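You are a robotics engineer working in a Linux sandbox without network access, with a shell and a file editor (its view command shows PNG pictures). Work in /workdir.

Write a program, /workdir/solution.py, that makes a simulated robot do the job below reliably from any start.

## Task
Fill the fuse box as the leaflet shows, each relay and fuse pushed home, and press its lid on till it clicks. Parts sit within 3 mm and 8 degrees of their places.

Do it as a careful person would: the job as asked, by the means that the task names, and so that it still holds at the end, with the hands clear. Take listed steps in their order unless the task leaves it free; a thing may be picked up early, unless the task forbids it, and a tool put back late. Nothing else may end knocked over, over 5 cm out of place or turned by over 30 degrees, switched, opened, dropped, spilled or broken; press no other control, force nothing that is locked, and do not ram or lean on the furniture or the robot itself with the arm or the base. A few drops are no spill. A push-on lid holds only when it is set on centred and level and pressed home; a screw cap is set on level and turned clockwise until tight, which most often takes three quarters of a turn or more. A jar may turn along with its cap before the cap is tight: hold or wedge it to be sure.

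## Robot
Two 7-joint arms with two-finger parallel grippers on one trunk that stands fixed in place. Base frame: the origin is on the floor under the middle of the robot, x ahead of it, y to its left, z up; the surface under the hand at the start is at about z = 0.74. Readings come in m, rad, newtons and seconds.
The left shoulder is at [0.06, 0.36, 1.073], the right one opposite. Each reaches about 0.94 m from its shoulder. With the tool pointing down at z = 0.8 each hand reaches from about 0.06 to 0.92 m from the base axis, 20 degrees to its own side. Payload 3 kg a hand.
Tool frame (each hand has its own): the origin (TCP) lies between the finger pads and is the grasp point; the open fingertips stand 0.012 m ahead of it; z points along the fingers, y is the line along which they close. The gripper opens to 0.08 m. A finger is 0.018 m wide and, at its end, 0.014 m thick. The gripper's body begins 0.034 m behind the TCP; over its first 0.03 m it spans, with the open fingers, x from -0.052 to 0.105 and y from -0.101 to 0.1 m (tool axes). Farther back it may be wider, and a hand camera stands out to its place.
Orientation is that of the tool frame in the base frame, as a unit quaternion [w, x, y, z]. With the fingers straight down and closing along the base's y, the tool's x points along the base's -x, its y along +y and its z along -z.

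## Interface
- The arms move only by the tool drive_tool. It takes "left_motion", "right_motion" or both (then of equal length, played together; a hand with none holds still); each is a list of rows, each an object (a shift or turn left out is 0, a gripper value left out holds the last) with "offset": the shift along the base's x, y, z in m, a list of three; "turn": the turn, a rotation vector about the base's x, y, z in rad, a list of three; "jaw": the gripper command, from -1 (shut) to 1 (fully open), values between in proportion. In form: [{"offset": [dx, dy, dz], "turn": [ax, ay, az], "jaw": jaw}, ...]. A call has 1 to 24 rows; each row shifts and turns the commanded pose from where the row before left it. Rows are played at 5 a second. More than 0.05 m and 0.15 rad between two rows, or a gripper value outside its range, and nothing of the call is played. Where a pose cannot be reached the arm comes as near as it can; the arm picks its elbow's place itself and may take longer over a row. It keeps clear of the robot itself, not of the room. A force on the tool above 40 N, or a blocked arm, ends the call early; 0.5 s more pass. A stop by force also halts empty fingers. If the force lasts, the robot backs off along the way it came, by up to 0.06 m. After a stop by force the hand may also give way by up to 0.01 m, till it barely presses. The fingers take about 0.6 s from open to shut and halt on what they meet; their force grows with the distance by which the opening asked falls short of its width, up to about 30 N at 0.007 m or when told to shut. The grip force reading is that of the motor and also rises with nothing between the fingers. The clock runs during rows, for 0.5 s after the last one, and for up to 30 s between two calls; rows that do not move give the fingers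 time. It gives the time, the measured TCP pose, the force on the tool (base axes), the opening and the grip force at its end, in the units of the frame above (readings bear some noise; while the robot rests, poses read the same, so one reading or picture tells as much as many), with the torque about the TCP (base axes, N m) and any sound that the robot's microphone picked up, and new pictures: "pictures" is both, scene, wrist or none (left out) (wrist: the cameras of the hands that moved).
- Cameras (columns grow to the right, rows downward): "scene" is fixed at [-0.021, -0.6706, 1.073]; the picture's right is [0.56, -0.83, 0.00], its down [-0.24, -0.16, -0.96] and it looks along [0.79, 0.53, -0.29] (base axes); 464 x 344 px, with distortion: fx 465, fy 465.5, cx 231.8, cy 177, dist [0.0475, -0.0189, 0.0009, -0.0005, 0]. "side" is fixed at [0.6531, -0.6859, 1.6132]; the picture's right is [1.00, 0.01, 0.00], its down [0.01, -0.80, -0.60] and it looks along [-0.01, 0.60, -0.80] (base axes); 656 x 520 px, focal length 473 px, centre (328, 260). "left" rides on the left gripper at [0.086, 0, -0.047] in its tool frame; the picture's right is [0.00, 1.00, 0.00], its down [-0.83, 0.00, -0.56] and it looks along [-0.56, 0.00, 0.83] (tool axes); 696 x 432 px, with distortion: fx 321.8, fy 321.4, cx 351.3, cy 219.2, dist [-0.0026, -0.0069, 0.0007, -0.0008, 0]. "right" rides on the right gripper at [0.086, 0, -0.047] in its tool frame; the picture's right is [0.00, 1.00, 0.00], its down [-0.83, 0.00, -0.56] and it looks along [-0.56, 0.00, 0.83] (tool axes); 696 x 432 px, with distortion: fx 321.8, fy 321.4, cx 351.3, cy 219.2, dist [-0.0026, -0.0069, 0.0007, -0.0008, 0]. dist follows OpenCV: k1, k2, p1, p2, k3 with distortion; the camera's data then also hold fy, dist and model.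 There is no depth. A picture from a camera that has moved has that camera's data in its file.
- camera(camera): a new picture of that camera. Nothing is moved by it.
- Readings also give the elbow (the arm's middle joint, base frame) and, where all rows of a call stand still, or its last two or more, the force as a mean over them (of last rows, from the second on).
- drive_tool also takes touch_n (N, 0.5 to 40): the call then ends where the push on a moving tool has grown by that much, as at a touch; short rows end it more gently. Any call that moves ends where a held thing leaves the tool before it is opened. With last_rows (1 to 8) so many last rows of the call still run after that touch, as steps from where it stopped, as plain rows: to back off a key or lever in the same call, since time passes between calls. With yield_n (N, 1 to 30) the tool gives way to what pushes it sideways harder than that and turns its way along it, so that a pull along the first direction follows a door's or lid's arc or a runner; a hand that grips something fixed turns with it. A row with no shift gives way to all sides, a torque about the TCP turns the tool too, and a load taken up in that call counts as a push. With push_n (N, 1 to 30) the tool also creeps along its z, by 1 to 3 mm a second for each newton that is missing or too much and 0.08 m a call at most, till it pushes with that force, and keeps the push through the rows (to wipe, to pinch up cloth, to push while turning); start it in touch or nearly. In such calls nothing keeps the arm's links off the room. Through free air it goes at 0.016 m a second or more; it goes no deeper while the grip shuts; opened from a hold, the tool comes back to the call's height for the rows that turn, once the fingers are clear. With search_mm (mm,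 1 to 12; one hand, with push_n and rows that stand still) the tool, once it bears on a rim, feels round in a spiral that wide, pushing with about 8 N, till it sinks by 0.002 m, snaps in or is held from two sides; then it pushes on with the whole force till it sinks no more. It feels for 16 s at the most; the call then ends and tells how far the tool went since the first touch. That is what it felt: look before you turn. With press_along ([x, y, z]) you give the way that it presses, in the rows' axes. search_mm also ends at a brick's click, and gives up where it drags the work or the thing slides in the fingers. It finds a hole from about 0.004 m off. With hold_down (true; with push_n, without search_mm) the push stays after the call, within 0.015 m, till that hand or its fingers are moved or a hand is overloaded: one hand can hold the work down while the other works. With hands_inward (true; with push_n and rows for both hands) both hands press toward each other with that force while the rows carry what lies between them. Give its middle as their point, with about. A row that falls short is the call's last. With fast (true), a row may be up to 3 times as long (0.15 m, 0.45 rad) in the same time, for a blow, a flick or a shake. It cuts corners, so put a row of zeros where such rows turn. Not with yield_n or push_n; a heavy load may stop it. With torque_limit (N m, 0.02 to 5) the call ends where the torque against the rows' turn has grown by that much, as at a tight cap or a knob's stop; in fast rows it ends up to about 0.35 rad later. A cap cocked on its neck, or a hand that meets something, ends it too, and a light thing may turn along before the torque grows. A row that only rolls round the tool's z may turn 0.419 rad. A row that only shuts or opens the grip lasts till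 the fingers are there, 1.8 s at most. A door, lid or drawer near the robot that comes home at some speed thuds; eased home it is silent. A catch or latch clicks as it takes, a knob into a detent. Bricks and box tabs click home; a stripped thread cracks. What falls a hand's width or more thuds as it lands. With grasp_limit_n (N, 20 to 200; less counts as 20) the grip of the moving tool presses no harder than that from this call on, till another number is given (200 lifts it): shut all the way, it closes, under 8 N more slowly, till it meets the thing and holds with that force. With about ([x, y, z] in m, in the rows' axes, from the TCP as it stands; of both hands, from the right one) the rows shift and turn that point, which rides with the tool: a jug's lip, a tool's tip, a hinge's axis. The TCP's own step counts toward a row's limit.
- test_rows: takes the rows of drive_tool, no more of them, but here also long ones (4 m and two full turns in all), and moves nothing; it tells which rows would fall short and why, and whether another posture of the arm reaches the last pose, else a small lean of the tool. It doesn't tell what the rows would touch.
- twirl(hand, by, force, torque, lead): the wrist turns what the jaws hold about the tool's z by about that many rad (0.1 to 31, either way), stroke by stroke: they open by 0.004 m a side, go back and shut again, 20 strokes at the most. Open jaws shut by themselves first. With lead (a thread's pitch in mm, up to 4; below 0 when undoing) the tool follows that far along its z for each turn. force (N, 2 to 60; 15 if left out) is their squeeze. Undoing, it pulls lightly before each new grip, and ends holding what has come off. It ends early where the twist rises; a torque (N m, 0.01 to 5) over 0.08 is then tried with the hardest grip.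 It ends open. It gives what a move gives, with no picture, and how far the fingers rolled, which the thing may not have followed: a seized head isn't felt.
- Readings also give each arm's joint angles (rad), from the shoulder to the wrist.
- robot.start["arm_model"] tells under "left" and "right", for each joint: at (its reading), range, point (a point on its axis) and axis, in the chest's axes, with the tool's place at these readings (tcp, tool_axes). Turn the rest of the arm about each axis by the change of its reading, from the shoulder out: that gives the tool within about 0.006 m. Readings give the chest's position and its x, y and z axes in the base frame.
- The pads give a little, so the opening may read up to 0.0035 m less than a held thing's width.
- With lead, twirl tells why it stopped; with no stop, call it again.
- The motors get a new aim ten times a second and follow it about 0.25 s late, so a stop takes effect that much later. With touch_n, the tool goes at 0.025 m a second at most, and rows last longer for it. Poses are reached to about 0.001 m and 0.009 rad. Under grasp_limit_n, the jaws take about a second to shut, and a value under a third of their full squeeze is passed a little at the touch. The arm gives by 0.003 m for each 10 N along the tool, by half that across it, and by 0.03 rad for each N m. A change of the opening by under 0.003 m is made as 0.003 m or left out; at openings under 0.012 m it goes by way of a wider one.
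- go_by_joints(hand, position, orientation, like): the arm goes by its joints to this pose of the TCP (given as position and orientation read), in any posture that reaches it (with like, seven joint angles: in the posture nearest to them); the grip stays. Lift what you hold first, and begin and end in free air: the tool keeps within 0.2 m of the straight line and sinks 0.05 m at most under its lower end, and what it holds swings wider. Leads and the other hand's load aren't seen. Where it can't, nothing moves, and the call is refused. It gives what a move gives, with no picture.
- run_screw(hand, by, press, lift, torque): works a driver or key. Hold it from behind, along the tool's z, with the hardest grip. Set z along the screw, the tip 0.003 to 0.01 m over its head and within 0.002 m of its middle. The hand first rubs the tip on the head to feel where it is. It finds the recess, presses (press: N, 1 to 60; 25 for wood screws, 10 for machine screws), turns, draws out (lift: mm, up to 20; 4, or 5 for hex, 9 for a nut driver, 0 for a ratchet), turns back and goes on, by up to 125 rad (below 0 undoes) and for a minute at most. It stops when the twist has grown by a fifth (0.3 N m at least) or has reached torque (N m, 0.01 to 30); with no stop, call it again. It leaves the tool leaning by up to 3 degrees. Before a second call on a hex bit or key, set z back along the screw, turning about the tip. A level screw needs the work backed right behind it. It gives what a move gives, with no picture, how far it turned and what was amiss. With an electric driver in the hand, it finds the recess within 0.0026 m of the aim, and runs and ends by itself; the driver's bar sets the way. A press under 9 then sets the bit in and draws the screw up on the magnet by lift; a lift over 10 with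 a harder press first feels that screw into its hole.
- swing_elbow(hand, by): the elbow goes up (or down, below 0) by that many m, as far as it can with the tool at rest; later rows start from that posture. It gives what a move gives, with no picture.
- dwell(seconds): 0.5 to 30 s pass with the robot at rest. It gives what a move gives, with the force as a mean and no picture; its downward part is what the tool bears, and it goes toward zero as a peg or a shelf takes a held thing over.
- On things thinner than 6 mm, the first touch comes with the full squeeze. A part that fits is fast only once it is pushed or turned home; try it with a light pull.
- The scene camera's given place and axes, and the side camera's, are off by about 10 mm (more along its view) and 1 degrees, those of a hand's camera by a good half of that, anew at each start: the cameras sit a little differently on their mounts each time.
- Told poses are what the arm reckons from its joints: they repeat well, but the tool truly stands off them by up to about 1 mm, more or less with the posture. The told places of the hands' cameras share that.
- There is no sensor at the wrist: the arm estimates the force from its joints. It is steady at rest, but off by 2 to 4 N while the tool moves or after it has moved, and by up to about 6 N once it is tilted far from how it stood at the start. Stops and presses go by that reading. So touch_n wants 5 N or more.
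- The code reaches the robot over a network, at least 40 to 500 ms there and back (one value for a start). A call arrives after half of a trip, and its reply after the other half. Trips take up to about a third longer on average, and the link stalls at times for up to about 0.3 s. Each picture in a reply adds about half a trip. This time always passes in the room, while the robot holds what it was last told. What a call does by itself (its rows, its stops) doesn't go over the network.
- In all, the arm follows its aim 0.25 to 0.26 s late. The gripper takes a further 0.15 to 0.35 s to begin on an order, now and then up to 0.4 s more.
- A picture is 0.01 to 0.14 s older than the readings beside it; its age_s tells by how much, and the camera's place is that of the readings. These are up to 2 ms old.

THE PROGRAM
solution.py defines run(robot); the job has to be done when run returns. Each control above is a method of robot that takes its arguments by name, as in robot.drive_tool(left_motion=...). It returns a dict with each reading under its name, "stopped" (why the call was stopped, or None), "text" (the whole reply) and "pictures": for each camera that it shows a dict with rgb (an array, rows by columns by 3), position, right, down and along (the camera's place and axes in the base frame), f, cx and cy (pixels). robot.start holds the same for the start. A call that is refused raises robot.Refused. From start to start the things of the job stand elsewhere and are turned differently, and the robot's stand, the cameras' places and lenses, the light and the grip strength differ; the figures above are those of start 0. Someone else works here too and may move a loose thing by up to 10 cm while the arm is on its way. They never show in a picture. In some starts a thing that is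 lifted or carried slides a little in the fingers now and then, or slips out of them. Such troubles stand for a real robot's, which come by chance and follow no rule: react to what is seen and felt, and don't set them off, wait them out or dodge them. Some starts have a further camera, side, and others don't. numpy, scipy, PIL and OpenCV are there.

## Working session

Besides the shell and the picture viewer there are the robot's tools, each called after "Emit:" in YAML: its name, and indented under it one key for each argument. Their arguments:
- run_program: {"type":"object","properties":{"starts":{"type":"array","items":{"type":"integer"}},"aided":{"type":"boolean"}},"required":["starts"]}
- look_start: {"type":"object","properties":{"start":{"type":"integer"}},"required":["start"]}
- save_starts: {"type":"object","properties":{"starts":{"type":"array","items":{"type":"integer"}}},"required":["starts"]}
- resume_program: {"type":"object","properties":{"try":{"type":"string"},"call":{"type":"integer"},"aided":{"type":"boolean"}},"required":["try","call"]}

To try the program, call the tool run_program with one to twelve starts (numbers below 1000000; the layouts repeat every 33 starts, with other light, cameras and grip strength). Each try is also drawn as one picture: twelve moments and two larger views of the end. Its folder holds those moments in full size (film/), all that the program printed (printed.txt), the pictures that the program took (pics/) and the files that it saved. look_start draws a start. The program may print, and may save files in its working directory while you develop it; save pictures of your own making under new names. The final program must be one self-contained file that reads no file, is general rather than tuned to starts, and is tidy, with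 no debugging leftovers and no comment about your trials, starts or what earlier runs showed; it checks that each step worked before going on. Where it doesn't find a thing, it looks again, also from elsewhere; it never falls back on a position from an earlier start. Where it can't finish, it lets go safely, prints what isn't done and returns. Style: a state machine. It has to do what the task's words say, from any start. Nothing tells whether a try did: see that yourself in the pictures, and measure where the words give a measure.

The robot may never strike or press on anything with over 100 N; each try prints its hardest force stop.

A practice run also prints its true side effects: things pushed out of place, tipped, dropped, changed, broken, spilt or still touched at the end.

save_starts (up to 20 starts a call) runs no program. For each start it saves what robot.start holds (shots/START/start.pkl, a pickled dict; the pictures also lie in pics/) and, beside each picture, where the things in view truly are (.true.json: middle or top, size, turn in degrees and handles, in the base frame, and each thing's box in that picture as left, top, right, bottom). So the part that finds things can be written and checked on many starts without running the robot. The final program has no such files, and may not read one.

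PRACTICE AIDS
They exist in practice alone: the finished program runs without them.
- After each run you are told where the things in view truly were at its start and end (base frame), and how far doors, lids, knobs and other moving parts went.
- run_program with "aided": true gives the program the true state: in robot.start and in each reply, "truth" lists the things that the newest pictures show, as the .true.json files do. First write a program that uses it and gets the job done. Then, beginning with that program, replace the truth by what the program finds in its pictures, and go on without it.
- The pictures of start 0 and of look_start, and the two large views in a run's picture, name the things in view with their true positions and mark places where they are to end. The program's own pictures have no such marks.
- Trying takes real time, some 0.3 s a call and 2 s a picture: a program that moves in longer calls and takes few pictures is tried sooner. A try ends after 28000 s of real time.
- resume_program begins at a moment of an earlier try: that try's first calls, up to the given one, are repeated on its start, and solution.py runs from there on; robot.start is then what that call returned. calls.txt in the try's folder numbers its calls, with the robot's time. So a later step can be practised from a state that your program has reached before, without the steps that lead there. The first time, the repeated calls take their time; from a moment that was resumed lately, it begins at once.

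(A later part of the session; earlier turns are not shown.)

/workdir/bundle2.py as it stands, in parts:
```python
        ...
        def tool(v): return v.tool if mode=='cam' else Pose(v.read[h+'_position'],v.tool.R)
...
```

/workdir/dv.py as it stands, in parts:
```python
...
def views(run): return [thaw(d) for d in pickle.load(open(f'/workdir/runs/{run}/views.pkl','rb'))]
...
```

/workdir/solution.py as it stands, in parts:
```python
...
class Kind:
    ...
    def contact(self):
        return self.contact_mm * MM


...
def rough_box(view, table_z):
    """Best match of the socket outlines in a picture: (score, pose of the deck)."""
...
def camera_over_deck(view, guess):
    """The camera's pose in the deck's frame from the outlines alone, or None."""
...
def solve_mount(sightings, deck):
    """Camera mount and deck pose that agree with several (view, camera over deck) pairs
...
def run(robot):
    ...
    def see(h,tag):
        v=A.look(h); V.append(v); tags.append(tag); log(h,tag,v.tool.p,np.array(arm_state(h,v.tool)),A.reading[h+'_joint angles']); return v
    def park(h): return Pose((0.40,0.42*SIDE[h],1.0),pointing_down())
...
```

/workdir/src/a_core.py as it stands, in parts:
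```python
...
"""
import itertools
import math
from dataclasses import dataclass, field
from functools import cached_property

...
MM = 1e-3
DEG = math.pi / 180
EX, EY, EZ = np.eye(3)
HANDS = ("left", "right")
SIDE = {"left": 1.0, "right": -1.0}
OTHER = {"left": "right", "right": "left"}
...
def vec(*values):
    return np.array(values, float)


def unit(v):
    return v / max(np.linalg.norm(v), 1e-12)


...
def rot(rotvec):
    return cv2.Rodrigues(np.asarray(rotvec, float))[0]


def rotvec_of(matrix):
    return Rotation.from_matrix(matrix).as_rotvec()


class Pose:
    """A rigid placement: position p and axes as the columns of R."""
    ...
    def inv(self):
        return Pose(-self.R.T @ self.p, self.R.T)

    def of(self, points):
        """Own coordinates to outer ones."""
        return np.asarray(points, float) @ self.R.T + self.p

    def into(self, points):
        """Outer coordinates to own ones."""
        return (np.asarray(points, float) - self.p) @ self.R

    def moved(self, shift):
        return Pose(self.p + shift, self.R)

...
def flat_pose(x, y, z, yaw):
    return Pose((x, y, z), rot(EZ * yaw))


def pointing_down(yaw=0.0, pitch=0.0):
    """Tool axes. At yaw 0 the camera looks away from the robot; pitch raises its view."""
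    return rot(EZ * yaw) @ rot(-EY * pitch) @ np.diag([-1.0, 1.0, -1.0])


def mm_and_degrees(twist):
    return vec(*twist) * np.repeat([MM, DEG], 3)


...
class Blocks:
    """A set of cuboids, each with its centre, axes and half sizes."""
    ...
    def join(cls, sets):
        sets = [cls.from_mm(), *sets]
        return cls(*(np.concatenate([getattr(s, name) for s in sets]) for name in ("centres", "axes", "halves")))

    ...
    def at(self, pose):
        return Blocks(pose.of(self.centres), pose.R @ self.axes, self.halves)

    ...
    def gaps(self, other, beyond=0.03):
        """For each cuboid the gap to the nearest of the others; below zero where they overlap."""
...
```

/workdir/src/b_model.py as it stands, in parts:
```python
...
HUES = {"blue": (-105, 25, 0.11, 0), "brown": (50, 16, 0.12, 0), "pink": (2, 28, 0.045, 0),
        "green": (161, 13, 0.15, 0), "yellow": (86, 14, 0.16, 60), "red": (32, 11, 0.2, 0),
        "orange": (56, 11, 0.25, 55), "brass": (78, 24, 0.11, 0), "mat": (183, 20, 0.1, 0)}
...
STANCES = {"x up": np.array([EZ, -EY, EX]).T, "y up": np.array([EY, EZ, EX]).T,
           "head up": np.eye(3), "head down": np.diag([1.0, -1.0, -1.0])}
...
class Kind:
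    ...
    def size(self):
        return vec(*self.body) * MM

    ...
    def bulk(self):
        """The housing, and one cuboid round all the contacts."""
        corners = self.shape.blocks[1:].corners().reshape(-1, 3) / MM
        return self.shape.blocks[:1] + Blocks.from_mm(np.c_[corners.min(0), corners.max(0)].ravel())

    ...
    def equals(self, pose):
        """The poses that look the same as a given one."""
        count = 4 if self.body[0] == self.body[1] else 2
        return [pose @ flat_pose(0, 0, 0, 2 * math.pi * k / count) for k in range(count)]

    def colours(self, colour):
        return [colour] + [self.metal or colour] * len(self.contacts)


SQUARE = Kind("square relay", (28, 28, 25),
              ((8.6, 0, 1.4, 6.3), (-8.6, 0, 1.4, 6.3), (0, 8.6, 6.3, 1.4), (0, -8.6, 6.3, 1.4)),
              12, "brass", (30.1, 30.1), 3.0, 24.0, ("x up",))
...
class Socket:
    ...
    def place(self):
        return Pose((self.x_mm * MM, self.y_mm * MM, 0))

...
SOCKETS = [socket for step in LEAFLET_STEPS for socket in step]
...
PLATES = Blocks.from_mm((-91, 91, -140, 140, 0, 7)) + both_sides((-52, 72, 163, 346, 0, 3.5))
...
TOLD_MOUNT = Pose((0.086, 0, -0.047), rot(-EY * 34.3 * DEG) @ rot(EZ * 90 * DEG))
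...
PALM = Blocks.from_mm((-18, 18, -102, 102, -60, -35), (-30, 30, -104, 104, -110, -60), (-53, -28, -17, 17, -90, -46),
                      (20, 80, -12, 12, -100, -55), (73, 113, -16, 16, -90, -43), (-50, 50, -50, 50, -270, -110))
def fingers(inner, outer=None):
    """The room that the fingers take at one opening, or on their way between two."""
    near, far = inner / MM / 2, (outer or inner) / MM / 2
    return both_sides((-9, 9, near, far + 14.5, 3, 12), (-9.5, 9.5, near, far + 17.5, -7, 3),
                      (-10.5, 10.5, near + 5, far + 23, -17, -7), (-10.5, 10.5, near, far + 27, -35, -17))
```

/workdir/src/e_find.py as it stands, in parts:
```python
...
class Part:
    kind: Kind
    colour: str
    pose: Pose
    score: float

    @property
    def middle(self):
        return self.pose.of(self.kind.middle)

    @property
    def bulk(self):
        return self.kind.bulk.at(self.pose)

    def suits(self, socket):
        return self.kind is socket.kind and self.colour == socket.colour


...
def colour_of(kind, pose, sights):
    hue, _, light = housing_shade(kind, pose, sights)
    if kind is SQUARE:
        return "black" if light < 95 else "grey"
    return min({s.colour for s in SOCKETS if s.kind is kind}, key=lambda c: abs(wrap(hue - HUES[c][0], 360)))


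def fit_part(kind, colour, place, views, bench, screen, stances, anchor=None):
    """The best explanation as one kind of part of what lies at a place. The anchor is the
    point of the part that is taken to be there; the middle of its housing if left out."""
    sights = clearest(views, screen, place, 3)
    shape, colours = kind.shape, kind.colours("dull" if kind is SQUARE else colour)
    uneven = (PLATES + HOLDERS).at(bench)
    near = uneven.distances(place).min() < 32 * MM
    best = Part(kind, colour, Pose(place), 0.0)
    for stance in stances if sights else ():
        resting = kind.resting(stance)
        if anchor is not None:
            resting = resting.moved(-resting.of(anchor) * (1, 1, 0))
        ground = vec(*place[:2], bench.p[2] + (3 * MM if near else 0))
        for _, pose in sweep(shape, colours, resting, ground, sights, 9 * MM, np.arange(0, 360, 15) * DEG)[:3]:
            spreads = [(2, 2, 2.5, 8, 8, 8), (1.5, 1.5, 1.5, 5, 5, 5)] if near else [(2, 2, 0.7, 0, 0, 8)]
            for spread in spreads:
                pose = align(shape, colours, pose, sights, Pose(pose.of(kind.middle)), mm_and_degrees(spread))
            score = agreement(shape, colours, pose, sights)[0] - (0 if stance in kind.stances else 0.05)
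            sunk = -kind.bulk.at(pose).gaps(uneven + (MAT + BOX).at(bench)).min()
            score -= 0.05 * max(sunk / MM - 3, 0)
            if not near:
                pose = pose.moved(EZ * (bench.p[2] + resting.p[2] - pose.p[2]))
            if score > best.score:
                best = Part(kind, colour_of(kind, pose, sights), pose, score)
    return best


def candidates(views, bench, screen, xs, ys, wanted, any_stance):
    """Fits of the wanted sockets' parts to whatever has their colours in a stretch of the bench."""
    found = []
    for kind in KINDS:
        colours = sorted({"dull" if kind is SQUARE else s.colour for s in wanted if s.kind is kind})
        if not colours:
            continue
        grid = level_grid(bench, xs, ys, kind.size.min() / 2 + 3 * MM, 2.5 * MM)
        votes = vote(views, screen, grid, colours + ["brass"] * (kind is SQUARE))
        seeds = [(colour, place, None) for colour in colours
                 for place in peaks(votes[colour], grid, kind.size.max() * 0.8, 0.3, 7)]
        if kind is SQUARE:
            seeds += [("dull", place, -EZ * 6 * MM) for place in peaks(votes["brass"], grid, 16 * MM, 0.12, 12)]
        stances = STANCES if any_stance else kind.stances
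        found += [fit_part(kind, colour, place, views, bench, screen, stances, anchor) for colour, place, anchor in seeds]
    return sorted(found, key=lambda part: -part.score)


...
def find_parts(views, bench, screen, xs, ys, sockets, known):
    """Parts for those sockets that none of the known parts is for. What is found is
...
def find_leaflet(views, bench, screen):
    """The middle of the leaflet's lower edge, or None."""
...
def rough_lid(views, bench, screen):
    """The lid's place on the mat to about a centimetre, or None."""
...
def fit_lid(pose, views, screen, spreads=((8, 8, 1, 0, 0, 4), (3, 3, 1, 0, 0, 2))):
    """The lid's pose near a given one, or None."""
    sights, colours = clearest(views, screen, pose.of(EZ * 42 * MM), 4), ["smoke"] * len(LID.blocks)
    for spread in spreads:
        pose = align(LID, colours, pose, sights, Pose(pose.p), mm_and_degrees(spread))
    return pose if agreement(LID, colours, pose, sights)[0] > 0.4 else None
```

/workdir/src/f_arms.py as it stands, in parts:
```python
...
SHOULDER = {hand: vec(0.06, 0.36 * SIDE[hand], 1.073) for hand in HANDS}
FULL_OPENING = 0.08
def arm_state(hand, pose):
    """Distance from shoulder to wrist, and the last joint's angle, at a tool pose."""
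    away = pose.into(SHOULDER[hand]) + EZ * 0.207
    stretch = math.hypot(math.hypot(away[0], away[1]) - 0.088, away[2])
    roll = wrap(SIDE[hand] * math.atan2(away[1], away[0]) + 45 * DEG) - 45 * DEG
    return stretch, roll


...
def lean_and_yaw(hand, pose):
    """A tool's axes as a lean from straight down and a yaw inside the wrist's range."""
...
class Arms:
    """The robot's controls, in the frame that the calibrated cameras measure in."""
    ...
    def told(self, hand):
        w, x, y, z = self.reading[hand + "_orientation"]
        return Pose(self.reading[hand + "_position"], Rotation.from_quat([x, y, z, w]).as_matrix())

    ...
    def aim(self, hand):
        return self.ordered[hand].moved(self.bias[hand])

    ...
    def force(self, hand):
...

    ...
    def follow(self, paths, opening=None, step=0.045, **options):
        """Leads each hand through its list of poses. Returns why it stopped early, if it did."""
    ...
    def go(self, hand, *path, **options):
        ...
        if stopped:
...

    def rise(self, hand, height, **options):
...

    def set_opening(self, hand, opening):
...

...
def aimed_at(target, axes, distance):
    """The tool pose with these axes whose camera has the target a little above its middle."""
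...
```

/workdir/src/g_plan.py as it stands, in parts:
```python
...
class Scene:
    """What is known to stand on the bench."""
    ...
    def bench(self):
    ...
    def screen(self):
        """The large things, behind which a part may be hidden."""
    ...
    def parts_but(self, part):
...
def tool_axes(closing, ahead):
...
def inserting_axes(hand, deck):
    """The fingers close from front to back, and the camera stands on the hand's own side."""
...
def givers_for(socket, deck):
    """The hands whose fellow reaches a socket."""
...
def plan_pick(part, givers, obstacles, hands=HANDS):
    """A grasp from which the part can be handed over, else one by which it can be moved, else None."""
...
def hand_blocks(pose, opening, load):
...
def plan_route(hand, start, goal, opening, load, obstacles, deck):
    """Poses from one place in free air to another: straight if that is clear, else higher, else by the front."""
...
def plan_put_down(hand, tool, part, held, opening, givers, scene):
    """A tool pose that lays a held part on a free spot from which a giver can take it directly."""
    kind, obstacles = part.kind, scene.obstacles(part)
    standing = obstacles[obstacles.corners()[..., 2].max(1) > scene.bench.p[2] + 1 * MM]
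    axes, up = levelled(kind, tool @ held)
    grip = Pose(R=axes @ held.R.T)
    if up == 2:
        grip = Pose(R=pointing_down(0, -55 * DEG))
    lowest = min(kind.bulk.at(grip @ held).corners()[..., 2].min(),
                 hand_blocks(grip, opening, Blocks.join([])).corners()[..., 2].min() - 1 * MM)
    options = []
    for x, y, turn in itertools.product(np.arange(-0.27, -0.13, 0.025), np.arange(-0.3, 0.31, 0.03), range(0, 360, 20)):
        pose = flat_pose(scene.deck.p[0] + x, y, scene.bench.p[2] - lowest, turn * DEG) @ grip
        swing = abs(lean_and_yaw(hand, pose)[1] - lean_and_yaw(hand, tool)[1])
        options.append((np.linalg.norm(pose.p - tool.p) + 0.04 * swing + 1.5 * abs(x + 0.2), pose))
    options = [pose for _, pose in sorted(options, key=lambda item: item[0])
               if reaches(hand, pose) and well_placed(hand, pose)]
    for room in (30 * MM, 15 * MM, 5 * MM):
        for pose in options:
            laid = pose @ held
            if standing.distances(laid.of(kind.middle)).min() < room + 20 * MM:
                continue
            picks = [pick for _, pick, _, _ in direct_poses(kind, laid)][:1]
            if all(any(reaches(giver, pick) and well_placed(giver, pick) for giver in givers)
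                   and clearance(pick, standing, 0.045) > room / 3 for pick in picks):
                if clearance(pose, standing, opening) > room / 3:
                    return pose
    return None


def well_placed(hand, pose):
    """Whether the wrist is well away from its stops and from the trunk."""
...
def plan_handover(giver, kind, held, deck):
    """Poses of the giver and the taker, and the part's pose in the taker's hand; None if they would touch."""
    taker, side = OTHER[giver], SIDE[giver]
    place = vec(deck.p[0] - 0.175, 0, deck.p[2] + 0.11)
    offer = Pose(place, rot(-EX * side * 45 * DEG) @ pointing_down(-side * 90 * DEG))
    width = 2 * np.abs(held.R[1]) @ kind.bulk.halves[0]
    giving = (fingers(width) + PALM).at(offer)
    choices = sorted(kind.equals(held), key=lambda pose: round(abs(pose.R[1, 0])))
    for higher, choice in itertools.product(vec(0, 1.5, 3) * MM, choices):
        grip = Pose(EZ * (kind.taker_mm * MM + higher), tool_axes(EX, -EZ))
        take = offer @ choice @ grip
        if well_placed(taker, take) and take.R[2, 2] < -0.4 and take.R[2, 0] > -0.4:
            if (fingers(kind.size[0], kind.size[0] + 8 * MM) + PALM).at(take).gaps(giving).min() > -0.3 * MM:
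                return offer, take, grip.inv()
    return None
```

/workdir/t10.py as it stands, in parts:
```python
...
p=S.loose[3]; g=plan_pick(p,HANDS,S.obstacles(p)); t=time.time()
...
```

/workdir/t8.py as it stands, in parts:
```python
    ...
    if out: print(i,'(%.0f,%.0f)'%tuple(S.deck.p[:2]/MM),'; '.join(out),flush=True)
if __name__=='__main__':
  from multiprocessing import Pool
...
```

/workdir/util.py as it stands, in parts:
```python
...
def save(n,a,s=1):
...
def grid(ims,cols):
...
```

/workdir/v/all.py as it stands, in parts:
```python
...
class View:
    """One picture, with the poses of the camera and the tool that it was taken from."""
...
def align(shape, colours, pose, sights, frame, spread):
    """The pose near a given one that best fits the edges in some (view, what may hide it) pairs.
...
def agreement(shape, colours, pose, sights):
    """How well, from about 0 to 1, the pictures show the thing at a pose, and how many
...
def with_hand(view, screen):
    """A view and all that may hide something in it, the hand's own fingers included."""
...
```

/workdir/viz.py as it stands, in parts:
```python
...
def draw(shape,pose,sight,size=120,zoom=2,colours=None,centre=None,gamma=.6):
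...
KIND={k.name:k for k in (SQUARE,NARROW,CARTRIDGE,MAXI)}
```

```bash
cd /workdir && python - <<'E'
s=open('src/g_plan.py').read()
a=s.index('    choices = sorted(kind.equals(held)')
s=s[:a]+'''    options = []
    for higher, choice in itertools.product((0, 1.5, 3), kind.equals(held)):
        grip = Pose(EZ * (kind.taker_mm + higher) * MM, tool_axes(EX, -EZ))
        take = offer @ choice @ grip
        gap = (fingers(kind.size[0], kind.size[0] + 8 * MM) + PALM).at(take).gaps(giving).min()
        if gap > 0.5 * MM and well_placed(taker, take) and take.R[2, 2] < -0.4:
            cost = higher + 2 * abs(choice.R[1, 0]) + abs(arm_state(taker, take)[1] + 30 * DEG)
            options.append((cost, (offer, take, grip.inv())))
    return min(options, key=lambda item: item[0])[1] if options else None
'''
s=s.replace("deck.p[2] + 0.11)","deck.p[2] + 0.09)")
open('src/g_plan.py','w').write(s)
s=open('src/e_find.py').read()
s=s.replace('''    score: float

    @property
    def middle''','''    score: float
    views: list = field(default_factory=list)   # pictures that show it where it lies now

    @property
    def middle''')
s=s.replace("best = Part(kind, colour_of(kind, pose, sights), pose, score)","best = Part(kind, colour_of(kind, pose, sights), pose, score, [view for view, _ in sights])")
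s=s.replace('''def candidates(''','''def find_again(part, view, bench, screen):
    """A better fit of a part with the help of a close view, or None if it is not there any more."""
    kind, sights = part.kind, [with_hand(view, screen)]
    colours = kind.colours(part.colour)
    pose = align(kind.shape, colours, part.pose, sights, Pose(part.middle), mm_and_degrees((1.5, 1.5, 1, 3, 3, 5)))
    unmoved = (agreement(kind.shape, colours, pose, sights)[0] > 0.55
               and np.linalg.norm(pose.of(kind.middle) - part.middle) < 3 * MM)
    seen = fit_part(kind, part.colour, part.middle, [view] + part.views * int(unmoved), bench, screen, STANCES)
    return seen if seen.score > 0.55 and seen.colour == part.colour else None


def between_pads(kind, held):
    """A part's pose in the hand once the closing fingers have turned and centred it."""
    across = np.abs(held.R[1]).argmax()
    axis = np.cross(held.R[:, across] * np.sign(held.R[1, across]), EY)
    axes = rot(unit(axis) * math.asin(min(np.linalg.norm(axis), 1))) @ held.R
    middle = kind.middle - EZ * kind.contact_mm * MM / 2 * (across == 2)
    return Pose(held.of(middle) * (1, 0, 1) - axes @ middle, axes)


def fit_held(part, held, view, spread):
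    """The pose in the hand that a picture shows, and how well it shows it."""
    shape, colours = part.kind.shape, part.kind.colours(part.colour)
    sights = [(view, fingers(view.opening + 1.5 * MM).at(view.tool))]
    frame = Pose((view.tool @ held).of(part.kind.middle), view.tool.R)
    pose = align(shape, colours, view.tool @ held, sights, frame, mm_and_degrees(spread))
    return view.tool.inv() @ pose, agreement(shape, colours, pose, sights)[0]


def candidates(''')
s=s.replace('kind.colours("dull" if kind is SQUARE else colour)','kind.colours(colour)')
open('src/e_find.py','w').write(s)
s=open('src/b_model.py').read()
s=s.replace('''        return [colour] + [self.metal or colour] * len(self.contacts)''','''        """What to look for on the housing and on each contact."""
        colour = colour if colour in HUES else "dull"
        return [colour] + [self.metal or colour] * len(self.contacts)''')
open('src/b_model.py','w').write(s)
s=open('src/a_core.py').read()
s=s.replace("import itertools\nimport math\nfrom dataclasses","import itertools\nimport math\nfrom collections import Counter\nfrom dataclasses").replace("from functools","from enum import Enum, auto\nfrom functools")
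open('src/a_core.py','w').write(s)
E
cat > src/h_job.py <<'E'


# ------------------------------------------------------- the state machine

class State(Enum):
    FIND_BOX = auto()
    CALIBRATE = auto()
    SURVEY = auto()
    CHOOSE = auto()
    SEARCH = auto()
    APPROACH = auto()
    PICK = auto()
    PUT_DOWN = auto()
    HAND_OVER = auto()
    INSERT = auto()
    PRESS = auto()
    INSPECT = auto()
    RECOVER = auto()
    LEAVE = auto()
    DONE = auto()


HOVER = 0.06
NO_LOAD = Blocks.join([])
PARKED = {hand: Pose((0.37, 0.6 * SIDE[hand], 0.98), pointing_down(-SIDE[hand] * 20 * DEG)) for hand in HANDS}


class Job:
    """Each state is a method of the same name that does one step, checks it and names the next state."""

    def __init__(self, robot):
        self.arms, self.scene = Arms(robot), None
        self.views, self.tries = [], Counter()
        self.socket = self.part = self.grasp = self.lost_at = None
        self.holder = self.held = None
        self.given_up = set()

    def run(self, state=State.FIND_BOX):
        while state is not State.DONE:
            log('==', state.name, self.arms.reading['clock'], self.socket)  #dev
            checkpoint(self, state)  #dev
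            try:
                state = getattr(self, state.name.lower())()
            except Interrupted:
                log('INTERRUPTED', self.arms.reading['stopped'])  #dev
                state = State.RECOVER

    def again(self, what, limit):
        """Counts a try at something and tells whether it is still within the limit."""
        self.tries[what] += 1
        return self.tries[what] <= limit

    # Moving about

    def load(self, hand):
        return self.part.kind.bulk.at(self.held) if hand == self.holder else NO_LOAD

    def travel(self, hand, goal, opening=None):
        other = OTHER[hand]
        obstacles = (self.scene.obstacles(self.part if self.holder else None)
                     + hand_blocks(self.arms.aim(other), self.arms.opening(other), self.load(other)))
        widest = max(self.arms.opening(hand), opening or 0)
        route = plan_route(hand, self.arms.aim(hand), goal, widest, self.load(hand), obstacles, self.scene.deck)
        self.arms.go(hand, *route, opening=opening)

    def park(self, hand):
        if np.linalg.norm(self.arms.aim(hand).p - PARKED[hand].p) > 0.02:
            self.travel(hand, PARKED[hand])

    def send(self, hand, goal, opening=None):
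        """Takes a hand somewhere once the other one is out of the way."""
        self.park(OTHER[hand])
        self.travel(hand, goal, opening)

    def look_from(self, hand, pose, opening=None):
        self.arms.go(hand, pulled_in(hand, pose), opening=opening)
        self.views.append(self.arms.look(hand))
        return self.views[-1]

    # Getting to know the bench

    def find_box(self):
        if not self.again("box", 3):
            return State.LEAVE
        pitch, yaw = ((12, 25), (0, 35), (20, 10))[self.tries["box"] - 1]
        self.arms.follow({hand: [Pose((0.42, 0.2 * SIDE[hand], 1.06), pointing_down(-SIDE[hand] * yaw * DEG, pitch * DEG))]
                          for hand in HANDS})
        self.views = [self.arms.look(hand) for hand in HANDS]
        score, _, deck = max((rough_box(view, (0.63, 0, 0.79), (0.15, 0.25)) for view in self.views), key=lambda m: m[0])
        self.scene = Scene(deck)
        log('box', score, deck.p)  #dev
        return State.CALIBRATE if score > 0.12 else State.FIND_BOX

    def calibrate(self):
        """Each hand looks over its half of the bench, and at the box from five sides."""
        rough, solved = self.scene.deck, {}
        self.arms.follow({hand: [PARKED[hand]] for hand in HANDS})
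        for hand in HANDS:
            side, sightings = SIDE[hand], []
            for x, y, z, yaw, pitch in ((-0.22, 0.33, 0.3, 0, 0), (-0.02, 0.36, 0.28, -90, -25),
                                        (-0.02, 0.1, 0.28, -90, -25), (-0.24, 0.13, 0.26, 0, -20)):
                axes = pointing_down(yaw * side * DEG, pitch * DEG)
                self.look_from(hand, Pose(rough.p + vec(x, y * side, z) - axes @ TOLD_MOUNT.p, axes))
            for yaw, pitch, roll, opening in ((0, 5, 0, 0.08), (40, -15, 0, 0.05), (-45, -10, -20, 0.05),
                                              (-90, 10, 0, 0.08), (-90, -20, 0, 0.08)):
                axes = pointing_down(yaw * side * DEG, pitch * DEG) @ rot(EX * roll * side * DEG)
                view = self.look_from(hand, aimed_at(rough.p, axes, 0.21), opening)
                _, guess, deck = rough_box(view, rough.p, (0.04, 0.04))
                camera = camera_over_deck(view, guess)
                if camera:
                    sightings.append((view, camera))
            self.arms.go(hand, self.arms.aim(hand).moved(EZ * 0.05), PARKED[hand])
            if len(sightings) < 3:
                return State.FIND_BOX
            solved[hand] = solve_mount(sightings, deck)
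        decks = [deck for _, _, deck in solved.values()]
        self.scene = Scene(flat_pose(*np.mean([deck.p for deck in decks], 0), np.mean([deck.yaw for deck in decks])))
        for hand, (told_mount, mount, deck) in solved.items():
            self.arms.mounting[hand] = told_mount, mount, self.scene.deck.p - deck.p
            self.arms.bias[hand] = self.scene.deck.p - deck.p
        for view in self.views:
            view.place(*self.arms.mounting[view.hand])
        log('deck', self.scene.deck.p, self.scene.deck.yaw, self.arms.bias)  #dev
        return State.SURVEY

    def survey(self):
        scene = self.scene
        for x, y, yaw in ((0.05, -0.3, 0), (0.1, -0.45, 45)):
            axes = pointing_down(yaw * DEG)
            self.look_from("right", Pose(scene.deck.p + vec(x, y, 0.25) - axes @ TOLD_MOUNT.p, axes))
        scene.leaflet = find_leaflet(self.views, scene.bench, scene.screen())
        lid = rough_lid(self.views, scene.bench, scene.screen() + PLATES.at(scene.bench))
        scene.lid = lid and fit_lid(lid, self.views, scene.screen())
        scene.loose = find_parts(self.views, scene.bench, scene.screen(), (-0.35, 0.44), (-0.6, 0.6), SOCKETS, [])
        log('parts', len(scene.loose), scene.leaflet is not None, scene.lid is not None)  #dev
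        return State.CHOOSE

    # The parts

    def open_sockets(self):
        return [socket for socket in SOCKETS if socket not in self.scene.seated and socket not in self.given_up]

    def plan(self, hands=HANDS):
        return plan_pick(self.part, givers_for(self.socket, self.scene.deck), self.scene.obstacles(self.part), hands)

    def choose(self):
        """Picks a socket of the leaflet's present step, and a part for it."""
        sockets = self.open_sockets()
        if not sockets:
            return State.INSPECT
        self.socket, options = sockets[0], []
        if not self.again(self.socket, 8):
            self.given_up.add(self.socket)
            return State.CHOOSE
        for self.part in [part for part in self.scene.loose if part.suits(self.socket)]:
            grasp = self.plan()
            if grasp:
                options.append((grasp.cost + 10 * (not grasp.direct) + len(self.part.views) * 0.01, self.part, grasp))
        if not options:
            log('NO GRASP')  #dev
            self.given_up.add(self.socket)
            return State.CHOOSE
        _, self.part, self.grasp = min(options, key=lambda item: item[0])
        return State.APPROACH

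    def search(self):
        scene = self.scene
        hand = min(HANDS, key=lambda h: np.linalg.norm(self.lost_at - SHOULDER[h]))
        self.views = []
        for yaw, pitch in ((0, -10), (-60, -15)):
            self.send(hand, pulled_in(hand, aimed_at(self.lost_at, pointing_down(SIDE[hand] * yaw * DEG, pitch * DEG), 0.3)), FULL_OPENING)
            self.views.append(self.arms.look(hand))
        x, y, _ = scene.bench.into(self.lost_at)
        scene.loose += find_parts(self.views, scene.bench, scene.screen(), (x - 0.2, x + 0.2), (y - 0.2, y + 0.2),
                                  self.open_sockets(), scene.loose)
        return State.CHOOSE

    def lose_part(self, place):
        if self.part in self.scene.loose:
            self.scene.loose.remove(self.part)
        self.lost_at, self.holder = vec(*place[:2], self.scene.bench.p[2]), None
        return State.SEARCH

    def approach(self):
        """Stands the hand over the part and makes sure of it with a close look."""
        scene, part = self.scene, self.part
        for _ in range(2):
            planned = self.grasp
            self.send(planned.hand, planned.pose.moved(EZ * HOVER), planned.opening)
            seen = find_again(part, self.arms.look(planned.hand), scene.bench, scene.screen() + scene.parts_but(part))
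            if seen is None:
                return self.lose_part(part.middle)
            log('seen %.2f' % seen.score, (seen.middle - part.middle) / MM, rotvec_of(seen.pose.R @ part.pose.R.T) / DEG, seen.middle)  #dev
            part.pose, part.views = seen.pose, seen.views
            self.grasp = self.plan([planned.hand])
            if self.grasp is None or planned.direct and not self.grasp.direct:
                return State.CHOOSE
            if np.linalg.norm(self.grasp.pose.p - planned.pose.p) < 15 * MM:
                break
        return State.PICK

    def descend(self, hand, goal, opening):
        """Goes down onto a grasp. Tells whether the fingers got there."""
        self.travel(hand, goal.moved(EZ * (HOVER - 15 * MM)), opening)
        self.arms.go(hand, goal.moved(EZ * 30 * MM))
        drift = self.arms.pose(hand).p - self.arms.aim(hand).p
        goal = goal.moved(-drift * (1, 1, 0))
        self.arms.follow({hand: [goal]}, step=4 * MM, touch_n=8)
        log('descend', (self.arms.pose(hand).p - goal.p) / MM, drift / MM, self.arms.reading['stopped'])  #dev
        return self.arms.pose(hand).p[2] - goal.p[2] < 3.5 * MM

    def pick(self):
        grasp, part, hand = self.grasp, self.part, self.grasp.hand
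        log('grasp', hand, grasp.direct, '%.1f' % grasp.cost, grasp.width, grasp.opening, np.array(lean_and_yaw(hand, grasp.pose)[0]) / DEG)  #dev
        arrived = self.descend(hand, grasp.pose, grasp.opening)
        if arrived and self.arms.set_opening(hand, 0) > 6 * MM:
            self.holder, self.held = hand, between_pads(part.kind, self.arms.pose(hand).inv() @ part.pose)
            self.arms.go(hand, self.arms.aim(hand).moved(EZ * 10 * MM), self.arms.aim(hand).moved(EZ * HOVER), step=0.02)
            if self.arms.opening(hand) < 6 * MM:
                return self.lose_part(part.middle)
            fits = abs(self.arms.opening(hand) - grasp.width) < 3 * MM
            return State.HAND_OVER if grasp.direct and fits else State.PUT_DOWN
        self.arms.set_opening(hand, grasp.opening)
        self.arms.rise(hand, HOVER)
        part.views = []
        return State.CHOOSE

    def put_down(self):
        """Lays the held part on the free mat in front of the box."""
        hand, part = self.holder, self.part
        opening = min(self.arms.opening(hand) + 10 * MM, FULL_OPENING)
        pose = plan_put_down(hand, self.arms.aim(hand), part, self.held, opening,
                             givers_for(self.socket, self.scene.deck), self.scene)
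        self.send(hand, pose.moved(EZ * HOVER))
        self.arms.go(hand, pose.moved(EZ * 12 * MM))
        self.arms.follow({hand: [pose]}, step=2 * MM, touch_n=6)
        log('put', pose.p, (self.arms.pose(hand).p - pose.p) / MM, self.arms.reading['stopped'])  #dev
        part.pose, part.views, self.holder = self.arms.pose(hand) @ self.held, [], None
        self.arms.set_opening(hand, opening)
        self.arms.rise(hand, HOVER)
        return State.CHOOSE

    def check_hold(self, spread):
        """Measures how the part sits between the fingers. Tells whether it showed."""
        held, score = fit_held(self.part, self.held, self.arms.look(self.holder), spread)
        log('held %.2f' % score, (held.of(self.part.kind.middle) - self.held.of(self.part.kind.middle)) / MM, rotvec_of(held.R @ self.held.R.T) / DEG, self.arms.opening(self.holder))  #dev
        keep('held', self, held)  #dev
        if score > 0.4:
            self.held = held
        return score > 0.4

    def hand_over(self):
        giver, kind, deck = self.holder, self.part.kind, self.scene.deck
        taker = OTHER[giver]
        self.send(giver, Pose(deck.p * (1, 0, 1) + vec(-0.19, 0, 0.06), pointing_down(-SIDE[giver] * 90 * DEG)))
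        plan = self.check_hold((2, 0, 1.5, 0, 4, 0)) and plan_handover(giver, kind, self.held, deck)
        if not plan:
            return State.PUT_DOWN
        offer, take, taken = plan
        self.arms.go(giver, offer)
        take = self.arms.pose(giver) @ offer.inv() @ take
        self.travel(taker, take @ Pose(-EZ * 0.06), kind.size[0] + 8 * MM)
        self.arms.go(taker, take @ Pose(-EZ * 18 * MM))
        drift = self.arms.pose(taker).p - self.arms.aim(taker).p
        touched = self.arms.follow({taker: [take.moved(-drift)]}, step=4 * MM, touch_n=8)
        log('take', take.into(self.arms.pose(taker).p) / MM, drift / MM, touched)  #dev
        if touched or abs(self.arms.set_opening(taker, 0) - kind.size[0]) > 2 * MM:
            self.arms.set_opening(taker, kind.size[0] + 8 * MM)
            self.arms.go(taker, take @ Pose(-EZ * 0.06))
            return State.PUT_DOWN
        self.arms.set_opening(giver, self.arms.opening(giver) + 12 * MM)
        self.holder, self.held = taker, taken
        self.arms.go(taker, take @ Pose(-EZ * 0.045))
        self.arms.go(giver, offer.moved(vec(0, 0.12 * SIDE[giver], 0.05)))
        return State.INSERT

    def insert(self):
        hand, part, arms = self.holder, self.part, self.arms
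        kind, deck = part.kind, self.scene.deck
        axes = inserting_axes(hand, deck)
        self.send(hand, Pose(vec(deck.p[0] - 0.17, 0.03 * SIDE[hand], deck.p[2] + 0.08), axes))
        if not self.check_hold((1.2, 0, 1.5, 0, 3, 0)):
            return State.PUT_DOWN
        seat = deck @ self.socket.place
        home = max((pose @ self.held.inv() for pose in kind.equals(seat)), key=lambda pose: np.trace(pose.R.T @ axes))
        home = home.moved(dev_offset(self))  #dev
        above = kind.contact_mm * MM + 3 * MM
        self.travel(hand, home.moved(EZ * 0.055))
        arms.go(hand, home.moved(EZ * above))
        arms.look(hand)  #dev
        keep('hover', self, self.held)  #dev
        home = home.moved(-(arms.pose(hand).p - arms.aim(hand).p) * (1, 1, 0))
        clicks, depth = arms.clicks, above
        while arms.clicks == clicks and arms.force(hand)[2] < 31 and depth > -20 * MM:
            depth -= 3 * MM
            stopped = arms.follow({hand: [home.moved(EZ * depth)]}, step=1.5 * MM)
            log('  push %.0f' % (depth / MM), (arms.pose(hand).p - home.p) / MM, arms.force(hand), arms.clicks - clicks, stopped)  #dev
            if stopped:
                break
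        arms.go(hand, arms.pose(hand))
        arms.set_opening(hand, kind.size[0] + 4 * MM)
        self.holder, part.pose = None, seat
        self.scene.loose.remove(part)
        self.scene.seated[self.socket] = part
        arms.rise(hand, HOVER)
        say('SEAT', self.socket, arms.clicks - clicks)  #dev
        return State.CHOOSE

    def inspect(self):
        return State.LEAVE

    def recover(self):
        if not self.again("recover", 20):
            return State.LEAVE
        if self.holder and self.arms.opening(self.holder) < 6 * MM:
            return self.lose_part(self.arms.pose(self.holder).p)
        for hand in HANDS:
            self.arms.follow({hand: [self.arms.pose(hand).moved(EZ * 0.03)]})
        return State.PUT_DOWN if self.holder else State.CHOOSE

    def leave(self):
        for hand in HANDS:
            self.park(hand)
        return State.DONE


def run(robot):
    Job(robot).run()
E
cat >> src/f_arms.py <<'E'


def pulled_in(hand, pose):
    """The pose, brought toward the shoulder as far as the arm's reach demands."""
    while arm_state(hand, pose)[0] > 0.695:
        pose = pose.moved(unit((SHOULDER[hand] - pose.p) * (1, 1, 0)) * 0.01)
    return pose
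E
cat > devtail.py <<'E'


import pickle, os, time, traceback, copy
LOG=open('log.txt','w')
np.set_printoptions(suppress=True,linewidth=250,precision=3,formatter={'float':lambda x:('%.1f'%x if abs(x)>=1.5 or x==0 else '%.3f'%x)})
def log(*a): print(*a,file=LOG,flush=True)
def say(*a): log(*a); SAID.append(' '.join(map(str,a)))
SAID=[]; KEPT=[]; NCALL=[0]; LAST={}
def vd(v): return dict(hand=v.hand,opening=v.opening,rgb=v.rgb,focal=v.focal,centre=v.centre,dist=v.dist,size=v.size,tool=(v.tool.p,v.tool.R),pose=(v.pose.p,v.pose.R),told=(v.told.p,v.told.R))
def keep(tag,job,pose=None,view=None):
    v=view or LAST['view']
    with open('kept.pkl','ab') as f: pickle.dump(dict(tag=tag,view=vd(v),kind=job.part and job.part.kind.name,colour=job.part and job.part.colour,pose=pose and (pose.p,pose.R),socket=SOCKETS.index(job.socket) if job.socket else None,deck=(job.scene.deck.p,job.scene.deck.R),call=NCALL[0]),f)
def checkpoint(job,state): pass
def dev_offset(job): return np.zeros(3)
_look=Arms.look
def look(self,hand):
    NCALL[0]+=1; LAST['view']=_look(self,hand); return LAST['view']
Arms.look=look
_play=Arms.play
def play(self,motions,**o):
    NCALL[0]+=1; r=_play(self,motions,**o); R=self.reading
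    for h in motions:
        log('      #%d'%NCALL[0],h[0],len(motions[h]),'t%.0f'%R['clock'],self.pose(h).p*1e3,'F',self.force(h),'w%.1f'%(self.opening(h)*1e3),'q',np.round(R[h+'_joint angles'],1).tolist(),R['stopped'] or '',R.get('heard',''))
    return r
Arms.play=play
exec(open('/workdir/devexp.py').read())
def run(robot):
    t=time.time(); job=Job(robot)
    try: job.run()
    except Exception: say(traceback.format_exc())
    print('seated',len(job.scene.seated),'snaps',job.arms.clicks,'clock',job.arms.reading['clock'],'real %.0f'%(time.time()-t),[s for s in SAID if not (s.startswith('SEAT') and s.endswith(' 1'))])
E
echo "" > devexp.py
cat > build.sh <<'E'
#!/bin/bash
cd /workdir
if [ "$1" = final ]; then cat src/[a-z]_*.py | grep -v '#dev$' > solution.py
else cat src/[a-z]_*.py > solution.py; python - <<'P'
t=open('devtail.py').read().replace("exec(open('/workdir/devexp.py').read())",open('devexp.py').read())
open('solution.py','a').write(t)
P
fi
python -c "import ast;ast.parse(open('solution.py').read())" && wc -l solution.py
E
chmod +x build.sh; ./build.sh; python t10.py | head -12
```

```text
1641 solution.py
square relay x up left [3. 0. 5.] [ 0.  0. 24.] camdir [-1. -0.  0.] roll -73 16 gap 3.0
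square relay x up right [3. 0. 5.] [ 0.  0. 24.] camdir [-1.  0. -0.] roll -73 16 gap 3.0
square relay y up left [3. 0. 5.] [ 0.  0. 24.] camdir [-1. -0.  0.] roll -73 16 gap 3.0
square relay y up right [3. 0. 5.] [ 0.  0. 24.] camdir [-1.  0. -0.] roll -73 16 gap 3.0
narrow relay x up left [0.5 0.  2.7] [ 0.   0.  25.5] camdir [-1. -0.  0.] roll -73 16 gap 2.5
narrow relay x up right [0.5 0.  2.7] [ 0.   0.  25.5] camdir [-1.  0. -0.] roll -73 16 gap 2.5
narrow relay y up left [0.5 0.  6.4] [ 0.   0.  25.5] camdir [-0.  -0.7 -0.7] roll -73 -74 gap 3.5
narrow relay y up right [0.5 0.  6.4] [ 0.   0.  25.5] camdir [ 0.   0.7 -0.7] roll -73 -74 gap 3.5
cartridge fuse x up left [-2.5  0.   8.2] [ 0.   0.  21.5] camdir [-1. -0.  0.] roll -73 15 gap 1.5
cartridge fuse x up right [-2.5  0.   8.2] [ 0.   0.  21.5] camdir [-1.  0. -0.] roll -73 15 gap 1.5
cartridge fuse y up left [-2.5  0.   7.2] [ 0.   0.  21.5] camdir [-0.  -0.7 -0.7] roll -73 -74 gap 2.5
cartridge fuse y up right [-2.5  0.   7.2] [ 0.   0.  21.5] camdir [ 0.   0.7 -0.7] roll -73 -74 gap 2.5
```

Emit:
run_program:
  starts: [30]

```text
start 30: the program ran to its end; ended at 1349 s after 1017 calls; force stops 0; side effects: fb cartridge is still touched; picture: runs/011_start30/film.png
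truly, at the start (base frame, m): square relay middle [0.742, 0.119, 0.754], turned 43.0 degrees; square relay middle [0.42, -0.011, 0.754], turned -69.0 degrees; square relay middle [0.726, 0.008, 0.754], turned -173.0 degrees; square relay middle [0.714, -0.207, 0.754], turned -97.0 degrees; narrow relay middle [0.704, 0.231, 0.748], turned -19.0 degrees; narrow relay middle [0.35, 0.065, 0.748], turned 68.0 degrees; narrow relay middle [0.652, 0.276, 0.748], turned -98.0 degrees; cartridge fuse middle [0.389, -0.372, 0.746], turned 148.0 degrees; cartridge fuse middle [0.469, -0.214, 0.746], turned 5.0 degrees; cartridge fuse middle [0.473, -0.084, 0.747], turned 172.0 degrees; cartridge fuse middle [0.613, -0.536, 0.746], turned -130.0 degrees; cartridge fuse middle [0.629, -0.462, 0.746], turned -11.0 degrees; maxi fuse middle [0.37, -0.232, 0.744], turned -58.0 degrees; maxi fuse middle [0.692, -0.298, 0.744], turned 84.0 degrees; maxi fuse middle [0.396, -0.135, 0.744], turned -132.0 degrees; maxi fuse middle [0.625, -0.254, 0.749], turned 90.0 degrees
truly, at the end (base frame, m): square relay middle [0.742, 0.119, 0.754], turned 43.0 degrees; square relay middle [0.418, 0.027, 0.754], turned 110.0 degrees; square relay middle [0.365, -0.033, 0.754], turned 90.0 degrees; square relay middle [0.714, -0.207, 0.754], turned -97.0 degrees; narrow relay middle [0.389, 0.111, 0.748], turned 0.0 degrees; narrow relay middle [0.34, 0.055, 0.748], turned 0.0 degrees; narrow relay middle [0.652, 0.276, 0.748], turned -98.0 degrees; cartridge fuse middle [0.336, -0.101, 0.746], turned 69.0 degrees; cartridge fuse middle [0.377, -0.599, 0.969], turned 91.0 degrees; cartridge fuse middle [0.473, -0.084, 0.747], turned 172.0 degrees; cartridge fuse middle [0.613, -0.536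, 0.746], turned -130.0 degrees; cartridge fuse middle [0.629, -0.462, 0.746], turned -11.0 degrees; maxi fuse middle [0.37, -0.232, 0.744], turned -58.0 degrees; maxi fuse middle [0.692, -0.298, 0.744], turned 84.0 degrees; maxi fuse middle [0.396, -0.135, 0.744], turned -132.0 degrees; maxi fuse middle [0.625, -0.254, 0.749], turned 90.0 degrees
seated 0 snaps 0 clock 1348.7 real 958 []
```

```bash
cd /workdir && grep -v '^      #' runs/011_start30/log.txt | head -48 | cut -c1-170; grep -n -A22 -m1 HAND_OVER runs/011_start30/log.txt | cut -c1-190
```

```text
== FIND_BOX 0.0 None
box 0.5140647888183594 [0.596 -0.095 0.790]
== CALIBRATE 2.6 None
deck [0.585 -0.100 0.790] 7.595394115772936e-05 {'left': array([-0.000, -0.000, 0.000]), 'right': array([0.000, 0.000, -0.000])}
== SURVEY 67.6 None
parts 18 True True
== CHOOSE 73.2 None
== APPROACH 73.2 black square relay (socket at 44, 81 mm)
seen 0.72 [0.490 0.625 0.0] [0.0 0.0 -1.6] [0.732 0.009 0.754]
== PICK 98.4 black square relay (socket at 44, 81 mm)
grasp left True 0.0 0.028 0.04 [0.0 -0.0 0.0]
descend [0.610 -0.219 0.691] [1.055 -0.859 1.191] None
== HAND_OVER 106.7 black square relay (socket at 44, 81 mm)
held 0.54 [-1.324 -0.000 0.295] [0.000 -1.391 -0.000] 0.0274
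== PUT_DOWN 110.5 black square relay (socket at 44, 81 mm)
put [0.365 -0.060 0.761] [2.0 -0.201 0.982] None
== CHOOSE 117.4 black square relay (socket at 44, 81 mm)
== APPROACH 117.4 black square relay (socket at 44, 81 mm)
seen 0.75 [0.737 3.1 -1.009] [0.142 0.002 -0.124] [0.367 -0.068 0.754]
== PICK 118.8 black square relay (socket at 44, 81 mm)
grasp left True 0.0 0.028 0.04 [0.0 0.0 0.0]
descend [1.399 -0.699 0.594] [1.6 -1.049 0.894] None
== HAND_OVER 126.4 black square relay (socket at 44, 81 mm)
held 0.54 [-1.108 -0.000 0.508] [-0.000 -1.152 0.000] 0.0274
== PUT_DOWN 127.5 black square relay (socket at 44, 81 mm)
put [0.365 -0.060 0.761] [1.6 -0.911 1.246] None
== CHOOSE 134.3 black square relay (socket at 44, 81 mm)
== APPROACH 134.3 black square relay (socket at 44, 81 mm)
seen 0.72 [-0.560 2.0 -1.280] [0.184 0.160 -2.8] [0.366 -0.070 0.754]
== PICK 135.8 black square relay (socket at 44, 81 mm)
grasp left True 0.0 0.028 0.04 [0.0 0.0 -0.0]
descend [1.5 -0.957 0.498] [1.259 -1.028 0.598] None
== HAND_OVER 143.3 black square relay (socket at 44, 81 mm)
held 0.55 [-0.354 0.000 0.076] [0.000 -1.8 0.000] 0.0274
== PUT_DOWN 144.3 black square relay (socket at 44, 81 mm)
put [0.365 -0.060 0.760] [1.067 -0.760 0.713] None
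== CHOOSE 151.3 black square relay (socket at 44, 81 mm)
== APPROACH 151.3 black square relay (socket at 44, 81 mm)
seen 0.74 [0.010 0.183 -0.741] [0.163 0.086 -0.101] [0.366 -0.070 0.754]
== PICK 152.7 black square relay (socket at 44, 81 mm)
grasp left True 0.0 0.028 0.04 [0.0 0.0 0.0]
descend [1.5 -1.353 1.108] [1.7 -0.876 0.508] None
== HAND_OVER 160.2 black square relay (socket at 44, 81 mm)
held 0.58 [0.280 0.000 -0.457] [0.000 -1.9 0.000] 0.0274
== PUT_DOWN 161.3 black square relay (socket at 44, 81 mm)
put [0.365 -0.060 0.760] [2.0 -1.342 0.992] stopped in row 7 (left hand): the force on the tool changed by as much as was asked; the commanded pose now lies on the row's 
== CHOOSE 168.7 black square relay (socket at 44, 81 mm)
== APPROACH 168.7 black square relay (socket at 44, 81 mm)
46:== HAND_OVER 106.7 black square relay (socket at 44, 81 mm)
47-      #55 l 15 t110 [395.6 -0.043 851.7] F [1.000 0.900 -0.500] w27.4 q [0.4, 0.3, 0.4, 2.4, -0.2, 0.5, -0.6]  
48-held 0.54 [-1.324 -0.000 0.295] [0.000 -1.391 -0.000] 0.0274
49-== PUT_DOWN 110.5 black square relay (socket at 44, 81 mm)
50-      #57 l 2 t112 [366.9 -60.4 821.2] F [0.800 0.800 -0.800] w27.4 q [0.5, 0.4, 0.4, 2.3, -0.3, 0.5, -0.4]  
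51-      #58 l 2 t113 [365.3 -60.9 773.8] F [-0.300 0.700 -0.600] w27.4 q [0.6, 0.5, 0.3, 2.3, -0.4, 0.4, -0.3]  
52-      #59 l 7 t115 [366.7 -60.2 761.8] F [0.0 0.800 -1.7] w27.4 q [0.6, 0.6, 0.3, 2.3, -0.5, 0.4, -0.3]  
53-put [0.365 -0.060 0.761] [2.0 -0.201 0.982] None
54-      #60 l 1 t116 [366.6 -60.3 761.9] F [0.0 0.700 -1.400] w37.2 q [0.6, 0.6, 0.3, 2.3, -0.5, 0.4, -0.3]  
55-      #61 l 2 t117 [366.0 -60.1 821.5] F [0.300 -0.400 -1.7] w37.2 q [0.5, 0.4, 0.4, 2.3, -0.4, 0.5, -0.4]  
56-== CHOOSE 117.4 black square relay (socket at 44, 81 mm)
57-== APPROACH 117.4 black square relay (socket at 44, 81 mm)
58-      #62 l 1 t119 [368.0 -62.1 821.8] F [-0.200 0.200 -0.700] w40.3 q [0.5, 0.4, 0.4, 2.3, -0.3, 0.5, -0.4]  
59-seen 0.75 [0.737 3.1 -1.009] [0.142 0.002 -0.124] [0.367 -0.068 0.754]
60-== PICK 118.8 black square relay (socket at 44, 81 mm)
61-grasp left True 0.0 0.028 0.04 [0.0 0.0 0.0]
62-      #64 l 1 t120 [369.0 -59.1 805.8] F [0.700 -0.900 -0.900] w40.3 q [0.5, 0.4, 0.4, 2.3, -0.4, 0.4, -0.4]  
63-      #65 l 1 t121 [369.1 -59.6 790.3] F [0.200 -0.600 -0.100] w40.3 q [0.5, 0.5, 0.4, 2.3, -0.4, 0.4, -0.4]  
64-      #66 l 8 t124 [367.2 -58.2 760.0] F [0.700 -0.400 -0.500] w40.3 q [0.6, 0.6, 0.3, 2.3, -0.4, 0.4, -0.3]  
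65-descend [1.399 -0.699 0.594] [1.6 -1.049 0.894] None
66-      #67 l 1 t125 [367.1 -58.1 760.1] F [0.700 -0.300 -0.500] w27.4 q [0.6, 0.6, 0.3, 2.3, -0.4, 0.4, -0.3]  
67-      #68 l 4 t126 [367.3 -58.5 820.4] F [2.0 -0.600 -1.9] w27.4 q [0.5, 0.4, 0.4, 2.3, -0.3, 0.5, -0.4]  
68-== HAND_OVER 126.4 black square relay (socket at 44, 81 mm)
```

```bash
cd /workdir && cat > kv.py <<'E'
from viz import *
def kept(run):
    out=[]
    with open(f'runs/{run}/kept.pkl','rb') as f:
        while True:
            try: d=pickle.load(f)
            except EOFError: break
            v=View.__new__(View); v.__dict__.update(d['view'])
            for k in('tool','pose','told'): setattr(v,k,Pose(*getattr(v,k)))
            d['view']=v; d['pose']=d['pose'] and Pose(*d['pose']); d['deck']=Pose(*d['deck']); d['kind']=KIND.get(d['kind']); out.append(d)
    return out
def show_held(d,size=200,zoom=1.3,pose=None):
    v=d['view']; k=d['kind']; P=v.tool@(pose or d['pose'])
    im=draw(k.shape,P,(v,fingers(v.opening+1.5*MM).at(v.tool)),size,zoom,k.colours(d['colour']),centre=P.p+P.R[:,2]*.005)
    cv2.putText(im,'%d %s'%(d['call'],d['tag']),(3,12),0,.4,(255,255,0)); return im
if __name__=='__main__':
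    K=[d for d in kept(sys.argv[1]) if d['tag'] in sys.argv[2].split(',')]
    K=K[slice(*[int(a) if a else None for a in sys.argv[3].split(':')])]
    save('a',grid([show_held(d) for d in K],int(sys.argv[4]) if len(sys.argv)>4 else 5))
E
python kv.py 011_start30 held ::4 5; grep -c . runs/011_start30/log.txt; grep -E "^held|^grasp" runs/011_start30/log.txt | awk 'NR%8==0' | cut -c1-120
```

```text
1580
held 0.58 [0.280 0.000 -0.457] [0.000 -1.9 0.000] 0.0274
held 0.54 [-0.360 -0.000 0.075] [-0.000 -1.6 0.000] 0.0274
held 0.63 [-0.571 -0.000 0.480] [-0.000 0.715 -0.000] 0.0274
held 0.64 [-0.871 0.000 0.149] [0.000 0.455 -0.000] 0.0274
held 0.58 [2.3 0.000 -2.3] [-0.000 -3.8 -0.000] 0.0274
held 0.54 [-0.849 0.000 0.081] [0.000 -1.7 0.000] 0.0274
held 0.65 [-1.085 0.000 0.319] [0.000 0.581 0.000] 0.0274
held 0.66 [-1.228 0.000 0.817] [0.000 0.574 0.000] 0.0274
held 0.79 [0.107 0.000 -0.657] [-0.000 1.199 -0.000] 0.0224
held 0.82 [-1.295 0.000 -0.280] [-0.000 0.777 -0.000] 0.022
held 0.59 [-1.8 0.000 0.563] [0.000 1.230 -0.000] 0.022
held 0.58 [-1.9 0.000 1.035] [0.000 1.228 0.000] 0.022
held 0.81 [-2.1 0.000 0.070] [-0.000 0.868 0.000] 0.022
held 0.81 [-1.8 -0.000 -0.136] [0.000 1.207 -0.000] 0.022
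grasp left True 0.0 0.014 0.026000000000000002 [0.0 0.0 -0.0]
```

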